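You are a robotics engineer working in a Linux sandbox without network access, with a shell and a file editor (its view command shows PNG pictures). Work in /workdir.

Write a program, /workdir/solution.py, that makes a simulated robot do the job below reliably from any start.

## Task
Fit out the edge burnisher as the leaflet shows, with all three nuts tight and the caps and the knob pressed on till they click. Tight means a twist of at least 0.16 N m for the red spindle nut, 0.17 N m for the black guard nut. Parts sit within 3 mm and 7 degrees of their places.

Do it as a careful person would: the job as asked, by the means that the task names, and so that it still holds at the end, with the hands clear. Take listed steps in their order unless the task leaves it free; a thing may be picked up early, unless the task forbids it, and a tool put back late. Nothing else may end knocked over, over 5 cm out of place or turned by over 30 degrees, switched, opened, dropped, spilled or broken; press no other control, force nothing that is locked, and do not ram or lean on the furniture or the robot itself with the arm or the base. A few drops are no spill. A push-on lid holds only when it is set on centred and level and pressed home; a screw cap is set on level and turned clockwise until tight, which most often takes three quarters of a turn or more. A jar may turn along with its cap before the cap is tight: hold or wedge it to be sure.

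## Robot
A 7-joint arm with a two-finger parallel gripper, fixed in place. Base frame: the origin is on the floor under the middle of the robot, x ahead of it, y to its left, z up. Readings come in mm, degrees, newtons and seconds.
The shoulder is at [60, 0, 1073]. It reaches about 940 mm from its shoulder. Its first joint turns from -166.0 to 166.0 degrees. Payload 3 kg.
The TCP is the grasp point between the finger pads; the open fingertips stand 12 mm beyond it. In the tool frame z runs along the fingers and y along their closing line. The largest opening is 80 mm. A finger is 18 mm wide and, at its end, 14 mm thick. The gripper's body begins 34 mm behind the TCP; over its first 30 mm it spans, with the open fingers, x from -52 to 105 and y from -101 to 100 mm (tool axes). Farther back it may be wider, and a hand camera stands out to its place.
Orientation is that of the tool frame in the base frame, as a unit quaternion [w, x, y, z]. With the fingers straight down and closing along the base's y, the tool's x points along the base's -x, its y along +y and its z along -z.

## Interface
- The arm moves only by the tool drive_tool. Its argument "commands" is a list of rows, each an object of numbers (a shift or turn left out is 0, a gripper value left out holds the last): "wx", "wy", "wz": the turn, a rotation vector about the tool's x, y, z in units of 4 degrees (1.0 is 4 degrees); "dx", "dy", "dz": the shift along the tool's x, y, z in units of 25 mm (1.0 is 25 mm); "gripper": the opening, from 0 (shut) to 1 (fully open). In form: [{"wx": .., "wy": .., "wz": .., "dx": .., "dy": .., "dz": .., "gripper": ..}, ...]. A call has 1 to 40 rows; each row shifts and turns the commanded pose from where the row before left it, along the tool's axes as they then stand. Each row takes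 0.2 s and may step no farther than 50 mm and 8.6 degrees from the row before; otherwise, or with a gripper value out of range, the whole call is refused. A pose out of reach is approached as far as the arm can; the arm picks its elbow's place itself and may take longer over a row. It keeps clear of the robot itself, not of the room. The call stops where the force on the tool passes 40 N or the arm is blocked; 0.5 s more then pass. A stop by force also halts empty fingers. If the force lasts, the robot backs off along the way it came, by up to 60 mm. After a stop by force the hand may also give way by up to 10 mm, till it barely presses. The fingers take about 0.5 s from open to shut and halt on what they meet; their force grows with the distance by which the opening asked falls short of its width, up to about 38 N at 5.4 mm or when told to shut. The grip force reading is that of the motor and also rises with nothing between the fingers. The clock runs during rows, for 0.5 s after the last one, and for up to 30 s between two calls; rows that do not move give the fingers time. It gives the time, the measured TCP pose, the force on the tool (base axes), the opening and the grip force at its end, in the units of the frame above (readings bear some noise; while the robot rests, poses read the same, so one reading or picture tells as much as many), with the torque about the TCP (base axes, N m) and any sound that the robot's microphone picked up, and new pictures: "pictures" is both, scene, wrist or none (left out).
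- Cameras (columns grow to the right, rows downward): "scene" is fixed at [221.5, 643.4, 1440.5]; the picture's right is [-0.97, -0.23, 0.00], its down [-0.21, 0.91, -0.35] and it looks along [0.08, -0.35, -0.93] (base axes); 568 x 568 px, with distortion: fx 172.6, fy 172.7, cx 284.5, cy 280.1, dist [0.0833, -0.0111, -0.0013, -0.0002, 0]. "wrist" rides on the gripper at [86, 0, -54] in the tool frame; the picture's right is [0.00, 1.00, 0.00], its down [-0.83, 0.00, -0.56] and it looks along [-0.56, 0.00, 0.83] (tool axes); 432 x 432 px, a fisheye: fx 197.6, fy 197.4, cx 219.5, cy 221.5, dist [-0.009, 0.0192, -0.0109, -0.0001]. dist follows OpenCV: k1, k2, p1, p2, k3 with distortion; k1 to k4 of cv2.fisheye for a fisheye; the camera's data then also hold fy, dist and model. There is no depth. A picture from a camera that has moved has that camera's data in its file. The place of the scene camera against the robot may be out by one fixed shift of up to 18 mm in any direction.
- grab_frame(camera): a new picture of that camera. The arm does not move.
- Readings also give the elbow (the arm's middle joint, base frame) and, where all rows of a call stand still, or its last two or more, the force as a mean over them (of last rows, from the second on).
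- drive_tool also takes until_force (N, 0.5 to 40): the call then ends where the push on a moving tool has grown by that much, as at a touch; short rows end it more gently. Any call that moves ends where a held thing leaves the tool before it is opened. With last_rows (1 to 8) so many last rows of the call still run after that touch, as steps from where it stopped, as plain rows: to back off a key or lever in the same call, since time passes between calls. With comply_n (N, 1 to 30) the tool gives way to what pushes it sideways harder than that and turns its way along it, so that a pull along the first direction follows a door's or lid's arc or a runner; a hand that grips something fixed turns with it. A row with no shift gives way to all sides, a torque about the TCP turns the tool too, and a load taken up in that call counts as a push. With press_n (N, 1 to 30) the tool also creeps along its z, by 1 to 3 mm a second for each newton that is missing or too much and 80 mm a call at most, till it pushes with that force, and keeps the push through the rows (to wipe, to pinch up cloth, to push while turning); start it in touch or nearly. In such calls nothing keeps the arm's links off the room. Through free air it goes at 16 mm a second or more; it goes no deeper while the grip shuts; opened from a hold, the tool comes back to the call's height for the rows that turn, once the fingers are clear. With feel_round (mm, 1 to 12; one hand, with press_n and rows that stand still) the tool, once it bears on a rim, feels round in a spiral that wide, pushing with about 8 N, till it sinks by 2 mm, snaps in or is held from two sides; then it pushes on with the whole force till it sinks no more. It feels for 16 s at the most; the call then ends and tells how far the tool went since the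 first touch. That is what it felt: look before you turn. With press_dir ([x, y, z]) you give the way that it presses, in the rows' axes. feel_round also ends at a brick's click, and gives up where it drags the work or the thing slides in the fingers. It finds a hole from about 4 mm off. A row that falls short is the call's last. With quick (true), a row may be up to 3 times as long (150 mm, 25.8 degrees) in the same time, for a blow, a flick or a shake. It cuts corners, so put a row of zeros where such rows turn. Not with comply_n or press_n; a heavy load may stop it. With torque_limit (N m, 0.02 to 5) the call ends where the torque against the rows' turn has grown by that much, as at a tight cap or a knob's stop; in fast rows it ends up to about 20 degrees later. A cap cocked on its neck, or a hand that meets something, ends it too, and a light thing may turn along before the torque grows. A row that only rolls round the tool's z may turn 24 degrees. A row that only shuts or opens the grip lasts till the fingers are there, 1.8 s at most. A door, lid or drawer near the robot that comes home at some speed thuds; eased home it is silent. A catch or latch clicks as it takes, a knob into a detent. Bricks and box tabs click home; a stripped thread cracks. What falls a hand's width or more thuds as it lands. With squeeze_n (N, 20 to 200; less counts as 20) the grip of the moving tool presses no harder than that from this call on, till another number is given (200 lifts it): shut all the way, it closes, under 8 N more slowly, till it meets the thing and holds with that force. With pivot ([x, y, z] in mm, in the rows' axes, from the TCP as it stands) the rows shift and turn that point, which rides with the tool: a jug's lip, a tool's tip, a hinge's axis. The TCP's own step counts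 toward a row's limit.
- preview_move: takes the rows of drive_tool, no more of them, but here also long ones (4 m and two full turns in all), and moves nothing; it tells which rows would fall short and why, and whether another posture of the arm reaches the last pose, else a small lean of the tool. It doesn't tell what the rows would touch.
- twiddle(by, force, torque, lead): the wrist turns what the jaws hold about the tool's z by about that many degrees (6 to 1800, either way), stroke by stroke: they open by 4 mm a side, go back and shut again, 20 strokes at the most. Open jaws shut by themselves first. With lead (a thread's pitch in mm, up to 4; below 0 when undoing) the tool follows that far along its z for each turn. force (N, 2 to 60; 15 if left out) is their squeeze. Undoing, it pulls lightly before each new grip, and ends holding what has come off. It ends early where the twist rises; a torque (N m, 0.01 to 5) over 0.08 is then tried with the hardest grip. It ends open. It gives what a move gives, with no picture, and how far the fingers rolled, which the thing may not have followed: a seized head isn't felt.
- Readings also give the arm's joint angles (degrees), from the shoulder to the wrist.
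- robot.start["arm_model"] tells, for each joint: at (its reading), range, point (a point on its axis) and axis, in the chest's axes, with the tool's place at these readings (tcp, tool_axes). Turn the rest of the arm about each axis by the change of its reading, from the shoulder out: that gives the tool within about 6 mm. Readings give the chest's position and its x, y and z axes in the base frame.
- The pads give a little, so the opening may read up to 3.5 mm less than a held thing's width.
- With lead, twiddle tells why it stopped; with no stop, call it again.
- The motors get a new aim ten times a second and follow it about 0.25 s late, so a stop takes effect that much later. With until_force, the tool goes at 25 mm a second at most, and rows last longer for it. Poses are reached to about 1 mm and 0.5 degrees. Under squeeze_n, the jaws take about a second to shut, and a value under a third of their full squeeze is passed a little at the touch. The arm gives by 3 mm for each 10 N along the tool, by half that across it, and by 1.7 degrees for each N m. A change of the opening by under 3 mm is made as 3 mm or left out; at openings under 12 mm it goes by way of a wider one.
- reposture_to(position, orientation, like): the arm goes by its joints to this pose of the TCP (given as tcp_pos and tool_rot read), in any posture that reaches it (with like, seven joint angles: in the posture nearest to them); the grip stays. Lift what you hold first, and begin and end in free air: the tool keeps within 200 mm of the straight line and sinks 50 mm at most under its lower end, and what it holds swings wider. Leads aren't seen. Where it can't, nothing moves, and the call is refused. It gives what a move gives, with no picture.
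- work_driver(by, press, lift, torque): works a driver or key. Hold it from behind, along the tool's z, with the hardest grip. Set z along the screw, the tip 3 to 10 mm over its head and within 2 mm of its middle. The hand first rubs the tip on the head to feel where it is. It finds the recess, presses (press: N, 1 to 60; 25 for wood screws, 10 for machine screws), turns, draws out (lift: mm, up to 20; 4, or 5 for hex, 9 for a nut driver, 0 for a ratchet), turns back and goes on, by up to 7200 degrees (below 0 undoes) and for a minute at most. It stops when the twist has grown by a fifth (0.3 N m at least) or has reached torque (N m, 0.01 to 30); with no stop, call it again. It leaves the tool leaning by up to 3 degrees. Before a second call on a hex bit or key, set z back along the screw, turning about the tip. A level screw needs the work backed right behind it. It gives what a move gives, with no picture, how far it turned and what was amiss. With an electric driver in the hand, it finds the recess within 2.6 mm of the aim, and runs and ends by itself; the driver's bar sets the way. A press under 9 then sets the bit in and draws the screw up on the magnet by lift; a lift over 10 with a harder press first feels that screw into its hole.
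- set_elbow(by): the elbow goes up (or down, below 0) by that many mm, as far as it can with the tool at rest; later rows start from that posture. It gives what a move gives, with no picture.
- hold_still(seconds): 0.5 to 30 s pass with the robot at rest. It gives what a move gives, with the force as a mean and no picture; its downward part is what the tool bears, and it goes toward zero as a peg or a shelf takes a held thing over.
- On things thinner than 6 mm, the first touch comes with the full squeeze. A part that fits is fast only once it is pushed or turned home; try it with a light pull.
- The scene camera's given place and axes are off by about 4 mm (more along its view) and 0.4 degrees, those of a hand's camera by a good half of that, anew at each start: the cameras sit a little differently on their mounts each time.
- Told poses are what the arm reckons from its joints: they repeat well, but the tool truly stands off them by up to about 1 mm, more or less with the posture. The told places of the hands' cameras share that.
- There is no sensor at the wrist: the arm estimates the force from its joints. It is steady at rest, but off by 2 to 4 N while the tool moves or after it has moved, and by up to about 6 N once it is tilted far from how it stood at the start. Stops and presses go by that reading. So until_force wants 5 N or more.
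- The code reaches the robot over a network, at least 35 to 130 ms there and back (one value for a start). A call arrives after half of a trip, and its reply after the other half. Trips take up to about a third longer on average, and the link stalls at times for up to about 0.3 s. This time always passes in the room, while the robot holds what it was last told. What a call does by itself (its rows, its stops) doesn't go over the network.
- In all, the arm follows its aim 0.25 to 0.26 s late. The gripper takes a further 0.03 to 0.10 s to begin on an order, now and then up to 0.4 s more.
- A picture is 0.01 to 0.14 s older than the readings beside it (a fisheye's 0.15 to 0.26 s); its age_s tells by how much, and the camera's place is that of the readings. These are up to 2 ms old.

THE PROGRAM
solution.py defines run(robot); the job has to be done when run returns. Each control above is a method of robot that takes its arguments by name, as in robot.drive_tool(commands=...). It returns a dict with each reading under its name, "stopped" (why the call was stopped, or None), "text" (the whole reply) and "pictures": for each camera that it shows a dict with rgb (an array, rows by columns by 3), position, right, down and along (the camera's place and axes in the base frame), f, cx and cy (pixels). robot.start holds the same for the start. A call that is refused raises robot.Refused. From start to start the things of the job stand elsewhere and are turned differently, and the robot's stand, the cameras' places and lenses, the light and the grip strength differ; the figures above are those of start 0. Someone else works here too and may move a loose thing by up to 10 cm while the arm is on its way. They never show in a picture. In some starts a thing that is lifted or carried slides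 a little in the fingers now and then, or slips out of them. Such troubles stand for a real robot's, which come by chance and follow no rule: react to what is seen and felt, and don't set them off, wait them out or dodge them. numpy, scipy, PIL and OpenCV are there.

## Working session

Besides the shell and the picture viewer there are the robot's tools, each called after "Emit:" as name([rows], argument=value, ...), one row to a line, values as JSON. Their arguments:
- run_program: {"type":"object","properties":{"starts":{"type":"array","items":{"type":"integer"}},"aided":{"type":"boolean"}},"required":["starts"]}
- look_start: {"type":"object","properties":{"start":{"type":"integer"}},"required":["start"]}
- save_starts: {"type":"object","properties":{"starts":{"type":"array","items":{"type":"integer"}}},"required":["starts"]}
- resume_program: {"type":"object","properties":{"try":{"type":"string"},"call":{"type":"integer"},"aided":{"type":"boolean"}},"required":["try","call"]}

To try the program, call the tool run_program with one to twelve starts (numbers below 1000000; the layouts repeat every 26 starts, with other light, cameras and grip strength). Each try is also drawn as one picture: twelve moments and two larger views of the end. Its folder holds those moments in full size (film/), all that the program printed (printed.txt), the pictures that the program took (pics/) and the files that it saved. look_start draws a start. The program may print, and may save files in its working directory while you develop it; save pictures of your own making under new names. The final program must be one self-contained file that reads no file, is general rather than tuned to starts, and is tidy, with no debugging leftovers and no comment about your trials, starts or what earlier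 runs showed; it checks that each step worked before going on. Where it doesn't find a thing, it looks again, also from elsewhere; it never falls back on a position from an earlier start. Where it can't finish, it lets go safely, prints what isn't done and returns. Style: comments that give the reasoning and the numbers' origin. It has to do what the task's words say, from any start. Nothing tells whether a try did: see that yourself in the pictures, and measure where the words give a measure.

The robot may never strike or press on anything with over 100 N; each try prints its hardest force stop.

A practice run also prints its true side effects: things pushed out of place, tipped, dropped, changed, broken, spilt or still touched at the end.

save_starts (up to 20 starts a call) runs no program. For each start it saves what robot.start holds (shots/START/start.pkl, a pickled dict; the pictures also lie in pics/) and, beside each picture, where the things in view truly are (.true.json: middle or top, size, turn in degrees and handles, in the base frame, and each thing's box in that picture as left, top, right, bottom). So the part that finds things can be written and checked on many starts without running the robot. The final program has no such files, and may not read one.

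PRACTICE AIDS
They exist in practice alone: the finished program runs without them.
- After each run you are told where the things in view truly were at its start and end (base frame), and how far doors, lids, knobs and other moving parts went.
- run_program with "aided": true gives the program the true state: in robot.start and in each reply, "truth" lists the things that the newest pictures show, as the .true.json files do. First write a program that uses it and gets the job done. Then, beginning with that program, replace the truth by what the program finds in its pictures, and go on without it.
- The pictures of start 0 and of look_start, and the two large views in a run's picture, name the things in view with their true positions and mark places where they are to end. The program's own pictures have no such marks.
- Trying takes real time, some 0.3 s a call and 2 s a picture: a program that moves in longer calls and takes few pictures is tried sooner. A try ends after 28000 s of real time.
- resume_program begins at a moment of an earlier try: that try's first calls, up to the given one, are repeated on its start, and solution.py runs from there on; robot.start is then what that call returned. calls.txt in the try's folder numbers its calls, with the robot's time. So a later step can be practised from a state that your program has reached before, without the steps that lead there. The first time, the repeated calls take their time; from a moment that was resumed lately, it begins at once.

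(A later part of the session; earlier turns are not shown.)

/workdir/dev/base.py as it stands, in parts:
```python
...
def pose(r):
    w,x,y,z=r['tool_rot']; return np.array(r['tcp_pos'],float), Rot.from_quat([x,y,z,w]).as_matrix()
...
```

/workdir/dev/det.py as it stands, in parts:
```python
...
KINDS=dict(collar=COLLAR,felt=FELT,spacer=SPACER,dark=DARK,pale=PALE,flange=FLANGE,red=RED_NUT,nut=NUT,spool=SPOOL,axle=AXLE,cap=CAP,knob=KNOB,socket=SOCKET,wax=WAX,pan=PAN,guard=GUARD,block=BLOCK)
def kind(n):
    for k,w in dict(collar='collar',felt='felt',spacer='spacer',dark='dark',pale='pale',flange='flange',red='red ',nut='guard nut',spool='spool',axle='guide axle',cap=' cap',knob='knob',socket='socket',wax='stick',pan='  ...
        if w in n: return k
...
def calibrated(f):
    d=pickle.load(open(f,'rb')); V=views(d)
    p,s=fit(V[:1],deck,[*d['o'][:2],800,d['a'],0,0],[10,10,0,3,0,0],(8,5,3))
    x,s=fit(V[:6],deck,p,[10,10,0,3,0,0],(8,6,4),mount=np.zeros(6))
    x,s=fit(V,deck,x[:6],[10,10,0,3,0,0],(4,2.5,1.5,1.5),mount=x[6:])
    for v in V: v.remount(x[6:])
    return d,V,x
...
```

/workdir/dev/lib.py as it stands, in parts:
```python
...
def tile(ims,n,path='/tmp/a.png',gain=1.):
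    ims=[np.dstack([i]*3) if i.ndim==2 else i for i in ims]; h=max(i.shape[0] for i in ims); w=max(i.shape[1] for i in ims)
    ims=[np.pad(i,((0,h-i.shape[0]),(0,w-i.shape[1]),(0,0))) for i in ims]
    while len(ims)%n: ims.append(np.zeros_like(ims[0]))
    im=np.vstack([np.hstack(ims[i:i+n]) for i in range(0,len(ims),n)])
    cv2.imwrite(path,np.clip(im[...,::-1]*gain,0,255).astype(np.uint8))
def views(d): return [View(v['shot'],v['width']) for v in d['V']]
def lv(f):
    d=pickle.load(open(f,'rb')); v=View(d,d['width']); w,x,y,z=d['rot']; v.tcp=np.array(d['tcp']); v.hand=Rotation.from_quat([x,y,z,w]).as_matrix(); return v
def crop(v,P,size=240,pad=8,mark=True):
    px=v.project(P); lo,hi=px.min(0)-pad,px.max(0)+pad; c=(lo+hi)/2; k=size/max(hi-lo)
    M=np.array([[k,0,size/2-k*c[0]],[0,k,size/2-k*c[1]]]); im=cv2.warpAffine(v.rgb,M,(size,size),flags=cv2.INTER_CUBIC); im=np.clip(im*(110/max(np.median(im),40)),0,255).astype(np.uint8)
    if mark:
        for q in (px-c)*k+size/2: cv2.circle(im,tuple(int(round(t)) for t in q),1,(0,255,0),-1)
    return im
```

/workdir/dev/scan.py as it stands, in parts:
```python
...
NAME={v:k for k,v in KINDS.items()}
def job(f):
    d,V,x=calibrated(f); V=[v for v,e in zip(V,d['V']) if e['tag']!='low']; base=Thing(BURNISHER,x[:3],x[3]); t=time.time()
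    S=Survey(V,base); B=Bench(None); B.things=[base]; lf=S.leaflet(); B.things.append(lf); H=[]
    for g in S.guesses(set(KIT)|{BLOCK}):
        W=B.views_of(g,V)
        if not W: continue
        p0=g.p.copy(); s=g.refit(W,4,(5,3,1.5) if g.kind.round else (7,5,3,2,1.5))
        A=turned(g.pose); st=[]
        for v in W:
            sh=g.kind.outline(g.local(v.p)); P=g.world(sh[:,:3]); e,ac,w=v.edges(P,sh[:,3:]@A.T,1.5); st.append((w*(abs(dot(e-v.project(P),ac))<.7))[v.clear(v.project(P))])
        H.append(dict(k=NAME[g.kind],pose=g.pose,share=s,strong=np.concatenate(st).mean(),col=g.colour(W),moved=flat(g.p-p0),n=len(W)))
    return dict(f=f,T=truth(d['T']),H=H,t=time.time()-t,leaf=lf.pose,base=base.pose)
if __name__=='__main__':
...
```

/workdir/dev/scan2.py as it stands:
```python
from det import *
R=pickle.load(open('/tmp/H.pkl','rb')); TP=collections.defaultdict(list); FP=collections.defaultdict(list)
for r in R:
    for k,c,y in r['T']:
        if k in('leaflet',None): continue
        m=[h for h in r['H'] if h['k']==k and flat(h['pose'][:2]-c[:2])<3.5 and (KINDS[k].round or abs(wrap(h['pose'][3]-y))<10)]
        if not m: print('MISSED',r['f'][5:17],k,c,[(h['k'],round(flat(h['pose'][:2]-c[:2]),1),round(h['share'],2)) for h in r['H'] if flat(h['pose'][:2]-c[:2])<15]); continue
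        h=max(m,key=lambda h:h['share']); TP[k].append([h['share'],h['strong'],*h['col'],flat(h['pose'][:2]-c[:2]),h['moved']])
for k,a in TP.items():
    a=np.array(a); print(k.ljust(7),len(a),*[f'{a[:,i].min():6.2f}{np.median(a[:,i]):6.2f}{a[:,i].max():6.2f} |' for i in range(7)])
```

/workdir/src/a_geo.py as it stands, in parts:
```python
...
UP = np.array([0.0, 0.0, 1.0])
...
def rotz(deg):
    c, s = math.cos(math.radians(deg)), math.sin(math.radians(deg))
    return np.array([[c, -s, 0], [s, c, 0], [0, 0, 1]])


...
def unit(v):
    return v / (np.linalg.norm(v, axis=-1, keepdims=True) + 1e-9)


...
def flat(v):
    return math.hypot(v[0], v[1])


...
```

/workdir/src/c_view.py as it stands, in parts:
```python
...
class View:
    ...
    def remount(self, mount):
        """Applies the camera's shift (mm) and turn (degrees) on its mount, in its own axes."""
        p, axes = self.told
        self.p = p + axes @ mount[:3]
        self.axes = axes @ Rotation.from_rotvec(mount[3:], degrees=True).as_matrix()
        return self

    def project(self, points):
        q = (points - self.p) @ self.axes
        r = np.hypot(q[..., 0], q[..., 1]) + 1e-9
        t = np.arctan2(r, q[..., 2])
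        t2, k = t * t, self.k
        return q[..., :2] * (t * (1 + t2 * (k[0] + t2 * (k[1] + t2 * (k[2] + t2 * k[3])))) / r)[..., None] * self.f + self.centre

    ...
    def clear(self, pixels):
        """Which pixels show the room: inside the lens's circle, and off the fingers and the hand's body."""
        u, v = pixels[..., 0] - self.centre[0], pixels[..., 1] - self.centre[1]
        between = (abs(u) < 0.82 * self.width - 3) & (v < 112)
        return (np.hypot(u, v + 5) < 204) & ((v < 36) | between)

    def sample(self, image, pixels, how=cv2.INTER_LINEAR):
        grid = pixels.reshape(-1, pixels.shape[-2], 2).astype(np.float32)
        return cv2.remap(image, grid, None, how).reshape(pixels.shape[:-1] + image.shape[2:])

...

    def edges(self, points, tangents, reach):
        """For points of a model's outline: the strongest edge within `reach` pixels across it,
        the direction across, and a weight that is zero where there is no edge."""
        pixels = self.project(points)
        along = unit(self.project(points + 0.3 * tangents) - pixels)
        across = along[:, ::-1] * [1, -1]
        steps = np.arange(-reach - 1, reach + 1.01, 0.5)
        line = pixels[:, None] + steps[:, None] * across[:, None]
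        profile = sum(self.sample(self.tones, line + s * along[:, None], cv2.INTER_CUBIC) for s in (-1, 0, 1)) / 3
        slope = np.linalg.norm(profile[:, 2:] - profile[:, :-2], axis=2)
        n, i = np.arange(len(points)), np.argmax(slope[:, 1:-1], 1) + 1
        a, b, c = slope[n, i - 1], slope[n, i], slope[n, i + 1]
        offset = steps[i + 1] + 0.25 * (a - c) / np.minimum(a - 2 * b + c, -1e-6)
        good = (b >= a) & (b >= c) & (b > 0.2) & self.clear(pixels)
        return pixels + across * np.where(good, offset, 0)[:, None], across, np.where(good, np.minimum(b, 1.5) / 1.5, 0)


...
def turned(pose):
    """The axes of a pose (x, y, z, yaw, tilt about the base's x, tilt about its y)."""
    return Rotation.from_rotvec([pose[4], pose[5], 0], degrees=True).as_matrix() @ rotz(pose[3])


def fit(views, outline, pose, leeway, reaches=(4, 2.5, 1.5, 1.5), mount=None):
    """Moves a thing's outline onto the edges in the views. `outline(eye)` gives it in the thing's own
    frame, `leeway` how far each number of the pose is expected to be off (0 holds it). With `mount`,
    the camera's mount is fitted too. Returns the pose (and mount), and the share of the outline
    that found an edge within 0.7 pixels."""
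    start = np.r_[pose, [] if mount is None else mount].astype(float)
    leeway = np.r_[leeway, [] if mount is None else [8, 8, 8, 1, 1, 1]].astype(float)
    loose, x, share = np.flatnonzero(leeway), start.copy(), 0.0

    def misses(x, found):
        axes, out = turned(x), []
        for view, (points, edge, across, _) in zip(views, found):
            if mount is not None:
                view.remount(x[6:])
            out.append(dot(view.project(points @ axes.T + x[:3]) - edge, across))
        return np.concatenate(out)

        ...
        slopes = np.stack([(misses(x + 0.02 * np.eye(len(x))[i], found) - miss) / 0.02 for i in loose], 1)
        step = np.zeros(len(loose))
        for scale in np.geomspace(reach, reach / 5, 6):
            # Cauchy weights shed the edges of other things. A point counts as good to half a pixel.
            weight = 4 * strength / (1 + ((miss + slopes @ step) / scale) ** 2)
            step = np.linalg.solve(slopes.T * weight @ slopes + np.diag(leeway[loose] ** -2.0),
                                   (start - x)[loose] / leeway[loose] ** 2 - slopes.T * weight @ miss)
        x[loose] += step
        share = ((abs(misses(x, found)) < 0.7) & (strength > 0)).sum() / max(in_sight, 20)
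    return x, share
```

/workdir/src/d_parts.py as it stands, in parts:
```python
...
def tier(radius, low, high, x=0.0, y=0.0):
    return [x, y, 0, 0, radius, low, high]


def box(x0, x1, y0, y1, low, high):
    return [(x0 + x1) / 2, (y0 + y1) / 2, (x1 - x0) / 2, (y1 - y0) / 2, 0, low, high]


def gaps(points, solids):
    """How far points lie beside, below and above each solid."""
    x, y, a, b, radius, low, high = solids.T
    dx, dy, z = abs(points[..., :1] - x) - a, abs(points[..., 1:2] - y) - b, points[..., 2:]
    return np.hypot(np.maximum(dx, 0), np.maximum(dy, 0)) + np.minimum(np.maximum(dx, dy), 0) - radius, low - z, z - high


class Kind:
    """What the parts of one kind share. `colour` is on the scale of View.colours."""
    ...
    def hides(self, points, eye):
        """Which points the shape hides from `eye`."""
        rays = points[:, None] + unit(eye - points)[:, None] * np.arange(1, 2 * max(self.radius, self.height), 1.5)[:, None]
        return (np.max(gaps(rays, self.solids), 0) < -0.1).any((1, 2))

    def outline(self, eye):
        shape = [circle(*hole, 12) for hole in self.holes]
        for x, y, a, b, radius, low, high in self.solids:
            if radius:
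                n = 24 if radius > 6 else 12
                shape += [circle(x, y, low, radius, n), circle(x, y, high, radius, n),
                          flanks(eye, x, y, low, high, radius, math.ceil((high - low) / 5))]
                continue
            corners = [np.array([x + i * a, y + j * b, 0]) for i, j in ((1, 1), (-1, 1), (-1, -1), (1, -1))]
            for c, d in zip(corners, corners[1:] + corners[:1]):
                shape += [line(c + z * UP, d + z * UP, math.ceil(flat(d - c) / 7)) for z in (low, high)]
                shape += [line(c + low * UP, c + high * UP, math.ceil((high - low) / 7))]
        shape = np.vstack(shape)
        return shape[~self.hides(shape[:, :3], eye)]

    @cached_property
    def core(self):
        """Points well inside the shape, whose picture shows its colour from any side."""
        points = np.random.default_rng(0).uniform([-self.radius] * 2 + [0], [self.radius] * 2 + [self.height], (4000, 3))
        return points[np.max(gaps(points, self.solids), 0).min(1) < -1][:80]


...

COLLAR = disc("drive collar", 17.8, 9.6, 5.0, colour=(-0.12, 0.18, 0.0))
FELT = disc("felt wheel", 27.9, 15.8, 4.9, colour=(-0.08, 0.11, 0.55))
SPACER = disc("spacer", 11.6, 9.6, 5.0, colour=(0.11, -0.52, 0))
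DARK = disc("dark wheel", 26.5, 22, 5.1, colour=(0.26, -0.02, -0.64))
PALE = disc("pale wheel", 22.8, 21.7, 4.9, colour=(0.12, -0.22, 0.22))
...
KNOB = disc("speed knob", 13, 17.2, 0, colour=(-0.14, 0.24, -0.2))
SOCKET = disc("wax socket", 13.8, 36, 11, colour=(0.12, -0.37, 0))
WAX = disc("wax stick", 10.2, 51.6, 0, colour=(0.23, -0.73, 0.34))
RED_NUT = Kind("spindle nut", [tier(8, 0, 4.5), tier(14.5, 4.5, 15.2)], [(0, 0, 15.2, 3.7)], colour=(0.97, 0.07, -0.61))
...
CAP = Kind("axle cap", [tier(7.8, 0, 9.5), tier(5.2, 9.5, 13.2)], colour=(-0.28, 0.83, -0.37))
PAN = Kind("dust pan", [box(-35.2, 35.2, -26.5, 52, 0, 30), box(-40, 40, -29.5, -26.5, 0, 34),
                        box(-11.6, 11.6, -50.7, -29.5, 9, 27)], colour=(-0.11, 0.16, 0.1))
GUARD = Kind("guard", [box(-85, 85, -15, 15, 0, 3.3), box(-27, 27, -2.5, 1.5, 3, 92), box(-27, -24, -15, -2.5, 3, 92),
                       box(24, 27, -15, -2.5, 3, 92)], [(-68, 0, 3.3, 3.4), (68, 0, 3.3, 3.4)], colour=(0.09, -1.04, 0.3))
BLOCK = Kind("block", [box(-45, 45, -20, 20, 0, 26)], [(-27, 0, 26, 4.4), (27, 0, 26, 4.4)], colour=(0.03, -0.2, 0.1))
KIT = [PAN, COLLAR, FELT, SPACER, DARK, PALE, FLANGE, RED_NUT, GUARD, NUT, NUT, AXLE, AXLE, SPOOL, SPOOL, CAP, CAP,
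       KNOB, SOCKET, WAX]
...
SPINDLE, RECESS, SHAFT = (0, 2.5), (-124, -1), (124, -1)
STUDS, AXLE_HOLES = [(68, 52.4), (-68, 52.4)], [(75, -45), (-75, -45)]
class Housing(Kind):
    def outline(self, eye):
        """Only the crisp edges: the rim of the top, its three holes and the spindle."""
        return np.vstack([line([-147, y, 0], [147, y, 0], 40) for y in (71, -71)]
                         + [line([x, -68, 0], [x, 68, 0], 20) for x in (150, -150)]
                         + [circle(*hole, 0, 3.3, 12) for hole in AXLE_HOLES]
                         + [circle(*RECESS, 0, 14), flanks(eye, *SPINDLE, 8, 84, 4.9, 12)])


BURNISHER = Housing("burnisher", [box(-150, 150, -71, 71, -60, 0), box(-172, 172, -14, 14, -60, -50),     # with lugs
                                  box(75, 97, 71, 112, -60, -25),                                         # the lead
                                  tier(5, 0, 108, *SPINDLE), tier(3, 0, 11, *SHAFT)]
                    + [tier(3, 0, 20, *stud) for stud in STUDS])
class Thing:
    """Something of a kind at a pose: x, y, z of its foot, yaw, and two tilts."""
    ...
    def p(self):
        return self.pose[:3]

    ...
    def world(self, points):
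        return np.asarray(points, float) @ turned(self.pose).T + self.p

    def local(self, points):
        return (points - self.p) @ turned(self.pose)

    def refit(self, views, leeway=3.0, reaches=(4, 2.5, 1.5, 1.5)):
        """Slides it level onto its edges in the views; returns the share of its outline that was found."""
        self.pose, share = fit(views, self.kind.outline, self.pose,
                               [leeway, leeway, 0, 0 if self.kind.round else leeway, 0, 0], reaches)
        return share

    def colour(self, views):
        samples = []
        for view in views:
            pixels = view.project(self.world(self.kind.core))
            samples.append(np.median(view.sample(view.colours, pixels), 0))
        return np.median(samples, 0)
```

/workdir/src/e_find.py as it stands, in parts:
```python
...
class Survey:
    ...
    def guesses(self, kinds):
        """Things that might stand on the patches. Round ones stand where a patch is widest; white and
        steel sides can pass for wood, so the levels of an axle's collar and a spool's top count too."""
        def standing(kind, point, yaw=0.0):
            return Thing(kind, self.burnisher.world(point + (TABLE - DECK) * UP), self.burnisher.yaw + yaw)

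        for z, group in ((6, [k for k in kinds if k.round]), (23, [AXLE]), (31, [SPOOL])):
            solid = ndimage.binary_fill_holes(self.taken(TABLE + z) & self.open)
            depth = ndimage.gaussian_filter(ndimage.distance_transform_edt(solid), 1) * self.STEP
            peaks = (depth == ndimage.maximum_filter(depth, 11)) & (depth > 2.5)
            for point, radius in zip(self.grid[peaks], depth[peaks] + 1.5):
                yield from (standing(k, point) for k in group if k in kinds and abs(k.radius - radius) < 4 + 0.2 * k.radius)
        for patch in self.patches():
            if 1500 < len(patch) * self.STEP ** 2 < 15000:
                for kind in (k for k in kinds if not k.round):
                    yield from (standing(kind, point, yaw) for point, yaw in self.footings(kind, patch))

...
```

View /tmp/a.png

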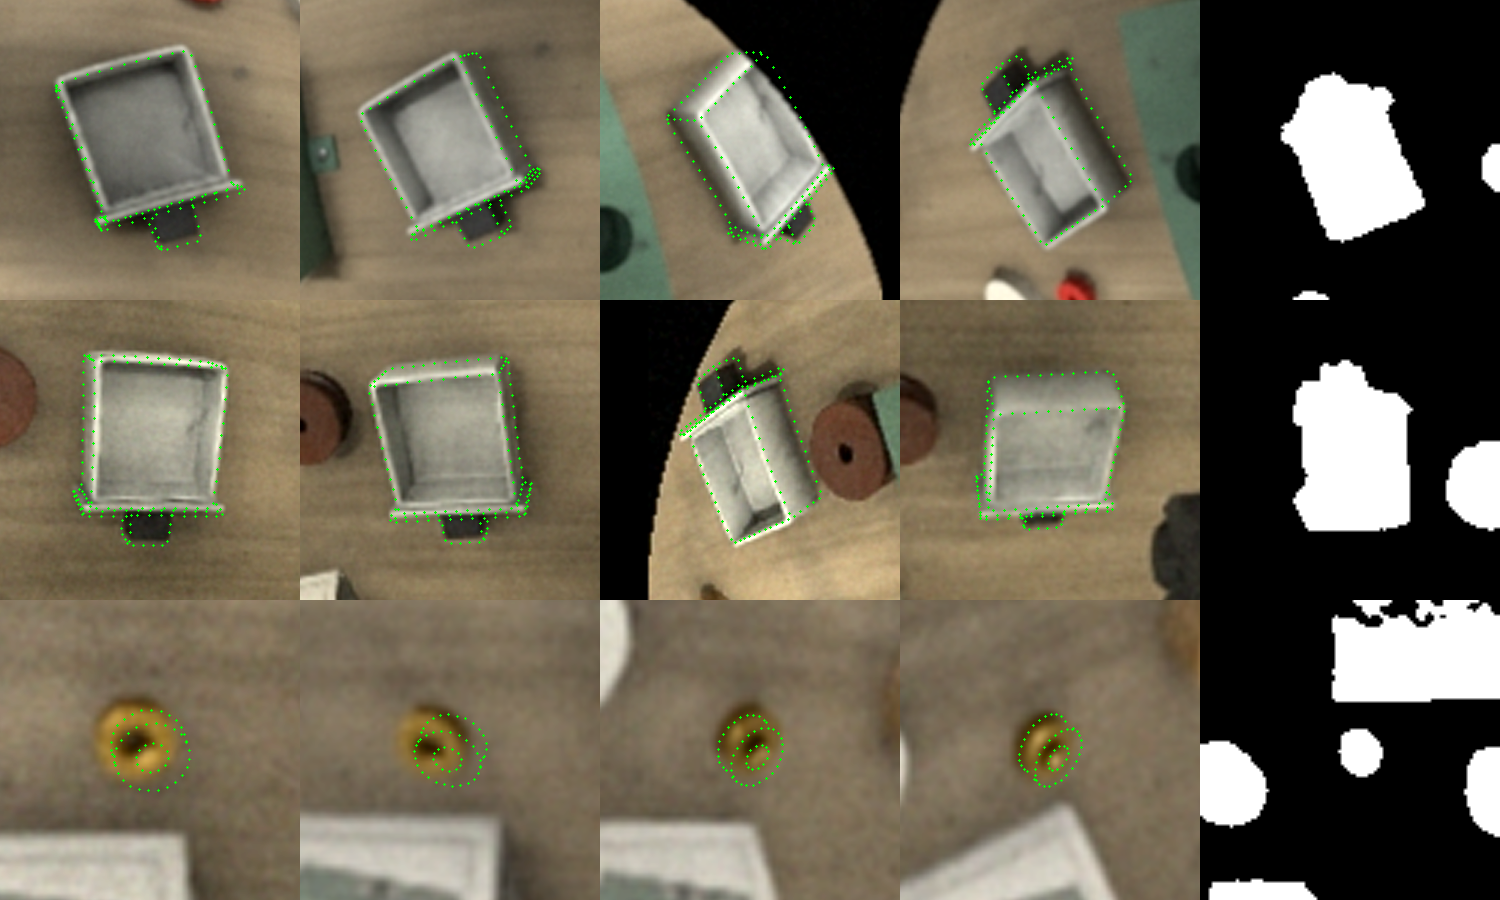

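```bash
cd /workdir; python3 - <<'E'
s=open('src/c_view.py').read()
s=s.replace('''    @cached_property
    def colours(self):''','''    @cached_property
    def gradients(self):
        return [cv2.Sobel(self.tones, -1, 1 - i, i, scale=1 / 8) for i in (0, 1)]

    @cached_property
    def colours(self):''')
s=s.replace('''    def edges(self, points, tangents, reach):
        """For points of a model's outline: the strongest edge within `reach` pixels across it,
        the direction across, and a weight that is zero where there is no edge."""
        pixels = self.project(points)
        along = unit(self.project(points + 0.3 * tangents) - pixels)
        across = along[:, ::-1] * [1, -1]
''','''    def trace(self, points, tangents):
        """The pixels of an outline, and the directions along and across it."""
        pixels = self.project(points)
        along = unit(self.project(points + 0.3 * tangents) - pixels)
        return pixels, along, along[..., ::-1] * [1, -1]

    def edges(self, points, tangents, reach):
        """For points of an outline: the strongest edge within `reach` pixels across it,
        the direction across, and a weight that is zero where there is no edge."""
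        pixels, along, across = self.trace(points, tangents)
''')
s=s.replace('''    return Rotation.from_rotvec([pose[4], pose[5], 0], degrees=True).as_matrix() @ rotz(pose[3])
''','''    tilt = Rotation.from_rotvec(pose[..., [4, 5, 3]] * [1, 1, 0], degrees=True)
    return (tilt * Rotation.from_rotvec(pose[..., 3:4] * UP, degrees=True)).as_matrix()


def best_pose(views, outline, poses):
    """Of poses that lie close together, the one whose outline runs along the most contrast."""
    axes, middle, score = turned(poses).transpose(0, 2, 1), len(poses) // 2, np.zeros(len(poses))
    for view in views:
        shape = outline(axes[middle] @ (view.p - poses[middle, :3]))
        pixels, _, across = view.trace(shape[:, :3] @ axes + poses[:, None, :3], shape[:, 3:] @ axes)
        slope = sum(view.sample(g, pixels) * across[..., [i]] for i, g in enumerate(view.gradients))
        score += np.sqrt(np.linalg.norm(slope, axis=-1)) @ view.clear(pixels[middle])
    return poses[np.argmax(score)]
''')
s=s.replace('''    the camera's mount is fitted too. Returns the pose (and mount), and the share of the outline
    that found an edge within 0.7 pixels."""''','''    the camera's mount is fitted too. Returns the pose (and mount), and the share of the outline
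    that found an edge within 0.7 pixels, a weak edge counting for less."""''')
s=s.replace("share = ((abs(misses(x, found)) < 0.7) & (strength > 0)).sum() / max(in_sight, 20)","share = strength[abs(misses(x, found)) < 0.7].sum() / max(in_sight, 20)")
s=s.replace("reaches=(4, 2.5, 1.5, 1.5), mount=None","reaches=(1.5, 1.5), mount=None")
open('src/c_view.py','w').write(s)

s=open('src/d_parts.py').read()
s=s.replace('''    def refit(self, views, leeway=3.0, reaches=(4, 2.5, 1.5, 1.5)):
        """Slides it level onto its edges in the views; returns the share of its outline that was found."""
        self.pose, share = fit(views, self.kind.outline, self.pose,
                               [leeway, leeway, 0, 0 if self.kind.round else leeway, 0, 0], reaches)
        return share
''','''    def refit(self, views, span):
        """Slides it by up to `span` onto its edges in the views; returns the share of them that was found."""
        pixel = np.linalg.norm(views[0].p - self.p) / views[0].f[0]
        for reach, step in ((span, 1.5 * pixel), (pixel, pixel / 2)):
            shifts = step * np.arange(-round(reach / step), round(reach / step) + 1)
            yaws = [0] if self.kind.round else np.degrees(shifts / self.kind.radius)
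            poses = self.pose + np.stack(np.meshgrid(shifts, shifts, 0, yaws, 0, 0), -1).reshape(-1, 6)
            self.pose = best_pose(views, self.kind.outline, poses)
        self.pose, share = fit(views, self.kind.outline, self.pose, [1, 1, 0, 0 if self.kind.round else 1, 0, 0])
        return share
''')
s=s.replace('''PAN = Kind("dust pan", [box(-35.2, 35.2, -26.5, 52, 0, 30), box(-40, 40, -29.5, -26.5, 0, 34),
''','''PAN = Kind("dust pan", [box(-35.2, 35.2, -26.5, 52, 0, 3), box(-35.2, -32, -26.5, 52, 0, 30), box(32, 35.2, -26.5, 52, 0, 30),
                        box(-35.2, 35.2, 48.8, 52, 0, 30), box(-40, 40, -29.5, -26.5, 0, 34),
''')
s=s.replace('''        shape = np.vstack(shape)
        return shape[~self.hides(shape[:, :3], eye)]
''','''        shape = np.vstack(shape)
        joints = (np.max(gaps(shape[:, :3], self.solids), 0) < 0.1).sum(1) > 1
        return shape[~self.hides(shape[:, :3], eye) & ~joints]
''')
for a,b in {"(0.11, -0.52, 0)":"(0.12, -0.57, 0.0)","(0.12, -0.37, 0)":"(0.22, -0.76, -0.45)","(0.23, -0.73, 0.34)":"(0.26, -0.82, 0.0)","(0.09, -1.04, 0.3)":"(0.11, -1.3, 0.05)","(0.26, -0.02, -0.64)":"(0.22, 0.0, -0.5)","(-0.12, 0.18, 0.0)":"(-0.12, 0.18, 0.25)","(-0.11, 0.16, 0.1)":"(-0.12, 0.17, 0.3)"}.items(): s=s.replace(a,b)
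s=s.replace('''    def colour(self, views):
        samples = []
        for view in views:
            pixels = view.project(self.world(self.kind.core))
            samples.append(np.median(view.sample(view.colours, pixels), 0))
        return np.median(samples, 0)
''','''    def colour(self, views):
        return np.median([np.median(v.sample(v.colours, v.project(self.world(self.kind.core))), 0) for v in views], 0)

    def off_colour(self, views):
        """How far its colour is from its kind's; up to 1 is usual. Strong tints vary more, as does brightness."""
        usual = np.array(self.kind.colour)
        spread = 0.07 + 0.22 * math.hypot(*usual[:2])
        return np.linalg.norm((self.colour(views) - usual) / [spread, spread, 0.5])
''')
open('src/d_parts.py','w').write(s)

s=open('src/e_find.py').read()
s=s.replace('''            peaks = (depth == ndimage.maximum_filter(depth, 11)) & (depth > 2.5)
''','''            labels, _ = ndimage.label(solid)
            small = np.bincount(labels.ravel())[labels] * self.STEP ** 2 < 15000
            peaks = (depth == ndimage.maximum_filter(depth, 11)) & (depth > 2.5) & small
''')
open('src/e_find.py','w').write(s)
s=open('dev/scan.py').read()
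a=s.index("        p0=g.p.copy()"); b=s.index("    return dict(f=f")
s=s[:a]+'''        if g.off_colour(W)>2.5: continue
        p0=g.p.copy(); s=g.refit(W,4 if g.kind.round else 8)
        H.append(dict(k=NAME[g.kind],pose=g.pose,share=s,strong=g.off_colour(W),col=g.colour(W),moved=flat(g.p-p0),n=len(W)))
'''+s[b:]
open('dev/scan.py','w').write(s)
E
cat >> dev/scan2.py <<'E'
for r in R:
    left=collections.Counter(NAMEs for NAMEs in [k for k,K in KINDS.items() for _ in range(max(1,KIT.count(K)))]); got=[]; rej=[]
    for h in sorted(r['H'],key=lambda h:-(h['share']-.15*max(0,h['strong']-.8))):
        h['score']=h['share']-.15*max(0,h['strong']-.8); t=Thing(KINDS[h['k']],h['pose'][:3],h['pose'][3])
        if any(gaps(o.local(t.world(t.kind.core)),o.kind.solids)[0].min()<2 for _,o in got): continue
        if left[h['k']]>0: left[h['k']]-=1; got.append((h,t))
        else: rej.append(h)
    bad=[(k,c) for k,c,y in r['T'] if k and k!='leaflet' and not any(h['k']==k and flat(h['pose'][:2]-c[:2])<3.5 for h,_ in got)]
    print(r['f'][5:17],'bad',bad,'left',+left,'low',[(h['k'],round(float(h['score']),2)) for h,_ in got[-3:]],'rej',[(h['k'],round(float(h['score']),2)) for h in rej[:2]])
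    for h,_ in got:
        if h['k'] in('knob','block'): FP[h['k']].append([h['share'],*h['col']])
for k,a in FP.items(): print(k,np.percentile(a,[0,50,100],axis=0).round(2).T.tolist())
E
OMP_NUM_THREADS=1 OPENBLAS_NUM_THREADS=1 python3 dev/scan.py | cut -c1-24 | tr '\n' ';'; python3 dev/scan2.py
```

```text
019_start0/s 20 261 17 [;019_start2/s 23 477 17 [;019_start3/s 25 366 17 [;019_start5/s 39 801 17 [;019_start6/s 22 319 16 [;019_start9/s 23 358 19 [;020_start1/s 18 254 16 [;020_start10/ 37 821 18 [;020_start11/ 26 443 16 [;020_start12/ 23 381 16 [;020_start13/ 41 876 16 [;020_start14/ 15 270 16 [;020_start15/ 17 237 17 [;020_start4/s 16 238 17 [;020_start7/s 20 400 16 [;020_start8/s 16 214 17 [;MISSED 020_start7/s axle [600. 225. 780.] [('spool', 4.2, np.float64(0.16))]
collar  16   0.45  0.68  0.86 |   0.05  0.29  0.72 |  -0.13 -0.12 -0.11 |   0.15  0.18  0.19 |   0.06  0.25  0.61 |   0.17  0.90  2.22 |   0.29  1.02  1.87 |
felt    16   0.68  0.78  0.90 |   0.09  0.24  0.50 |  -0.09 -0.09 -0.08 |   0.11  0.12  0.13 |   0.57  0.63  0.80 |   0.13  0.79  2.72 |   0.80  1.79  3.77 |
spacer  16   0.52  0.64  0.76 |   0.04  0.35  0.78 |   0.08  0.13  0.14 |  -0.61 -0.57 -0.51 |  -0.23 -0.13  0.39 |   0.17  0.78  1.71 |   0.31  1.00  1.49 |
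dark    16   0.50  0.66  0.83 |   0.18  0.47  1.20 |   0.12  0.25  0.27 |  -0.05 -0.02  0.09 |  -0.64 -0.49 -0.28 |   0.07  0.82  1.41 |   0.23  1.47  3.50 |
pale    16   0.47  0.64  0.77 |   0.04  0.20  0.56 |   0.09  0.11  0.12 |  -0.22 -0.20 -0.16 |   0.03  0.21  0.29 |   0.09  0.75  2.51 |   0.81  2.41  7.88 |
flange  16   0.58  0.66  0.83 |   0.07  0.19  0.67 |  -0.11 -0.10 -0.08 |   0.16  0.18  0.19 |  -0.69 -0.55 -0.29 |   0.38  0.86  1.15 |   0.31  0.81  1.59 |
pan     16   0.41  0.51  0.64 |   0.06  0.37  0.73 |  -0.11 -0.11 -0.11 |   0.16  0.17  0.17 |  -0.06  0.12  0.33 |   0.24  0.90  3.21 |   0.54  4.28  7.33 |
guard   16   0.49  0.61  0.74 |   0.01  0.34  0.65 |   0.09  0.11  0.13 |  -1.46 -1.32 -1.14 |  -0.18  0.05  0.24 |   0.06  0.73  1.65 |   0.52  1.71  4.22 |
axle    31   0.27  0.48  0.75 |   0.05  0.28  0.70 |  -0.12 -0.09 -0.06 |   0.10  0.14  0.16 |  -0.22 -0.10  0.23 |   0.18  0.94  1.89 |   0.09  1.02  2.30 |
spool   32   0.67  0.78  0.87 |   0.06  0.24  0.89 |  -0.10 -0.09 -0.08 |   0.08  0.11  0.13 |   0.08  0.41  0.62 |   0.22  0.80  1.54 |   0.29  1.12  8.61 |
socket  16   0.26  0.42  0.54 |   0.09  0.24  0.73 |   0.16  0.23  0.24 |  -0.93 -0.76 -0.66 |  -0.57 -0.52 -0.21 |   0.35  0.76  2.38 |   0.15  1.26  3.22 |
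wax     16   0.49  0.63  0.89 |   0.06  0.20  0.67 |   0.23  0.26  0.28 |  -0.86 -0.82 -0.72 |  -0.32 -0.03  0.28 |   0.47  0.69  2.34 |   0.08  1.43  2.54 |
red     16   0.51  0.66  0.85 |   0.04  0.35  1.03 |   0.73  0.97  1.09 |   0.00  0.07  0.13 |  -0.77 -0.60 -0.33 |   0.18  0.92  2.34 |   0.27  1.11  2.42 |
cap     18   0.51  0.69  0.78 |   0.10  0.31  0.59 |  -0.34 -0.30 -0.23 |   0.78  0.87  0.93 |  -0.62 -0.48 -0.34 |   0.10  0.89  1.51 |   0.43  1.08  1.73 |
nut     10   0.59  0.74  0.87 |   0.09  0.22  0.53 |  -0.12 -0.10 -0.07 |   0.13  0.18  0.19 |  -0.72 -0.57 -0.36 |   0.08  0.79  1.55 |   0.49  1.34  4.83 |
019_start0/s bad [] left Counter() low [('socket', 0.33), ('knob', 0.32), ('axle', 0.31)] rej [('knob', 0.22), ('spool', 0.2)]
019_start2/s bad [] left Counter() low [('knob', 0.57), ('socket', 0.54), ('axle', 0.52)] rej [('spool', 0.36), ('knob', 0.22)]
019_start3/s bad [] left Counter() low [('pan', 0.41), ('socket', 0.31), ('axle', 0.27)] rej [('spool', 0.27), ('knob', 0.17)]
019_start5/s bad [] left Counter() low [('knob', 0.43), ('socket', 0.38), ('axle', 0.31)] rej [('spool', 0.29), ('knob', 0.25)]
019_start6/s bad [] left Counter() low [('socket', 0.42), ('knob', 0.41), ('axle', 0.35)] rej [('spool', 0.28), ('knob', 0.22)]
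019_start9/s bad [] left Counter() low [('knob', 0.43), ('axle', 0.37), ('socket', 0.34)] rej [('spool', 0.34), ('knob', 0.24)]
020_start1/s bad [] left Counter() low [('axle', 0.52), ('socket', 0.42), ('knob', 0.39)] rej [('nut', 0.2), ('axle', 0.2)]
020_start10/ bad [] left Counter() low [('knob', 0.46), ('socket', 0.43), ('axle', 0.42)] rej [('flange', 0.2), ('knob', 0.2)]
020_start11/ bad [] left Counter() low [('knob', 0.47), ('pan', 0.44), ('socket', 0.26)] rej [('spool', 0.25), ('knob', 0.22)]
020_start12/ bad [] left Counter() low [('socket', 0.52), ('knob', 0.51), ('axle', 0.47)] rej [('spool', 0.3), ('knob', 0.28)]
020_start13/ bad [] left Counter() low [('socket', 0.5), ('axle', 0.4), ('knob', 0.35)] rej [('knob', 0.27), ('spool', 0.24)]
020_start14/ bad [] left Counter() low [('knob', 0.45), ('axle', 0.44), ('socket', 0.43)] rej [('nut', 0.23), ('nut', 0.19)]
020_start15/ bad [] left Counter() low [('knob', 0.44), ('axle', 0.42), ('axle', 0.39)] rej [('spool', 0.3), ('knob', 0.21)]
020_start4/s bad [] left Counter() low [('knob', 0.45), ('socket', 0.41), ('axle', 0.29)] rej [('spool', 0.28), ('knob', 0.26)]
020_start7/s bad [('axle', array([600., 225., 780.]))] left Counter() low [('socket', 0.32), ('knob', 0.32), ('axle', 0.13)] rej [('knob', 0.17), ('spool', 0.14)]
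020_start8/s bad [] left Counter() low [('axle', 0.52), ('socket', 0.5), ('knob', 0.48)] rej [('spool', 0.33), ('knob', 0.21)]
block [[0.44, 0.6, 0.75], [0.03, 0.04, 0.05], [-0.15, -0.14, -0.13], [0.23, 0.25, 0.29]]
knob [[0.32, 0.44, 0.57], [-0.14, -0.13, -0.12], [0.19, 0.2, 0.2], [-0.11, 0.06, 0.19]]
```

```bash
cd /workdir; cat > /tmp/v.py <<'E'
import sys; sys.path.insert(0,'/workdir/dev')
from det import *
d,V,x=calibrated('runs/019_start0/survey.pkl'); base=Thing(BURNISHER,x[:3],x[3])
C=[lv(f).remount(x[6:]) for f in sorted(glob.glob('runs/006_start0/v*.pkl'))[:26]]+V
ims=[]
for K,c in ((Kind('',[tier(2.6,0,18)]),STUDS[0]),(Kind('',[tier(2.6,0,18)]),STUDS[1]),(Kind('',[tier(3,0,11)]),SHAFT),(Kind('',[tier(4.9,70,88),tier(3.7,88,108)]),SPINDLE)):
    t=Thing(K,base.world([*c,0])); m=t.world([0,0,K.height-5])
    W=sorted([v for v in C if v.clear(v.project(m)) and flat(v.p-m)>.5*(v.p[2]-m[2])],key=lambda v:np.linalg.norm(v.p-m))[:6]
    for v in W: ims.append(crop(v,t.world(K.outline(t.local(v.p))[:,:3]),280,10))
tile(ims,6)
E
python3 /tmp/v.py; grep -h "heard" runs/0{09,10,13,14,16}_start0/printed.txt | head; cat runs/009_start0/printed.txt | cut -c1-220 | head -12
```

```text
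n 72 mad 0.383 {'x': 519.88, 'y': 207.79}
down 19.5 [520.5, 208.0, 753.8] F [0.7, 0.6, 2.0] M [0.06, 0.09, 0.03] w 50.9 0.1 None {}
grip collar 20.9 [520.4, 207.9, 753.5] F [0.4, 0.3, 1.6] M [0.09, -0.03, 0.0] w 34.9 37.9 None {}
over collar 28.6 [532.8, 461.7, 925.4] F [0.2, 0.3, -1.0] M [-0.06, -0.03, -0.04] w 34.9 38.2 None {}
put collar 30.5 [533.1, 461.9, 900.8] F [0.4, 0.5, 0.3] M [-0.25, 0.13, 0.09] w 34.9 37.9 stopped in row 2: the force on the tool changed by as much as was asked; the commanded pose now lies on the row's line, as far alo
open 31.9 [533.1, 461.9, 900.8] F [1.1, 1.0, 0.1] M [-0.21, 0.09, 0.09] w 45.9 0.0 None {}
up 32.9 [532.6, 461.8, 950.1] F [2.1, -0.1, -0.4] M [-0.16, 0.23, -0.01] w 45.9 0.0 None {}
n 72 mad 0.225 {'x': 314.89, 'y': 475.75}
down 44.2 [314.3, 476.5, 754.4] F [0.6, 1.2, 0.1] M [-0.16, 0.05, 0.08] w 71.8 0.1 None {}
grip felt 45.5 [314.3, 476.3, 754.3] F [0.6, 1.3, 0.3] M [-0.18, 0.04, 0.08] w 54.7 38.2 None {}
over felt 60.6 [532.4, 461.8, 926.0] F [2.3, 1.0, -0.8] M [-0.16, 0.25, -0.02] w 54.7 38.3 None {}
put felt 62.6 [532.7, 462.1, 901.8] F [0.4, 0.3, 2.3] M [-0.09, -0.03, 0.03] w 54.7 37.7 stopped in row 2: the force on the tool changed by as much as was asked; the commanded pose now lies on the row's line, as far alon
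```

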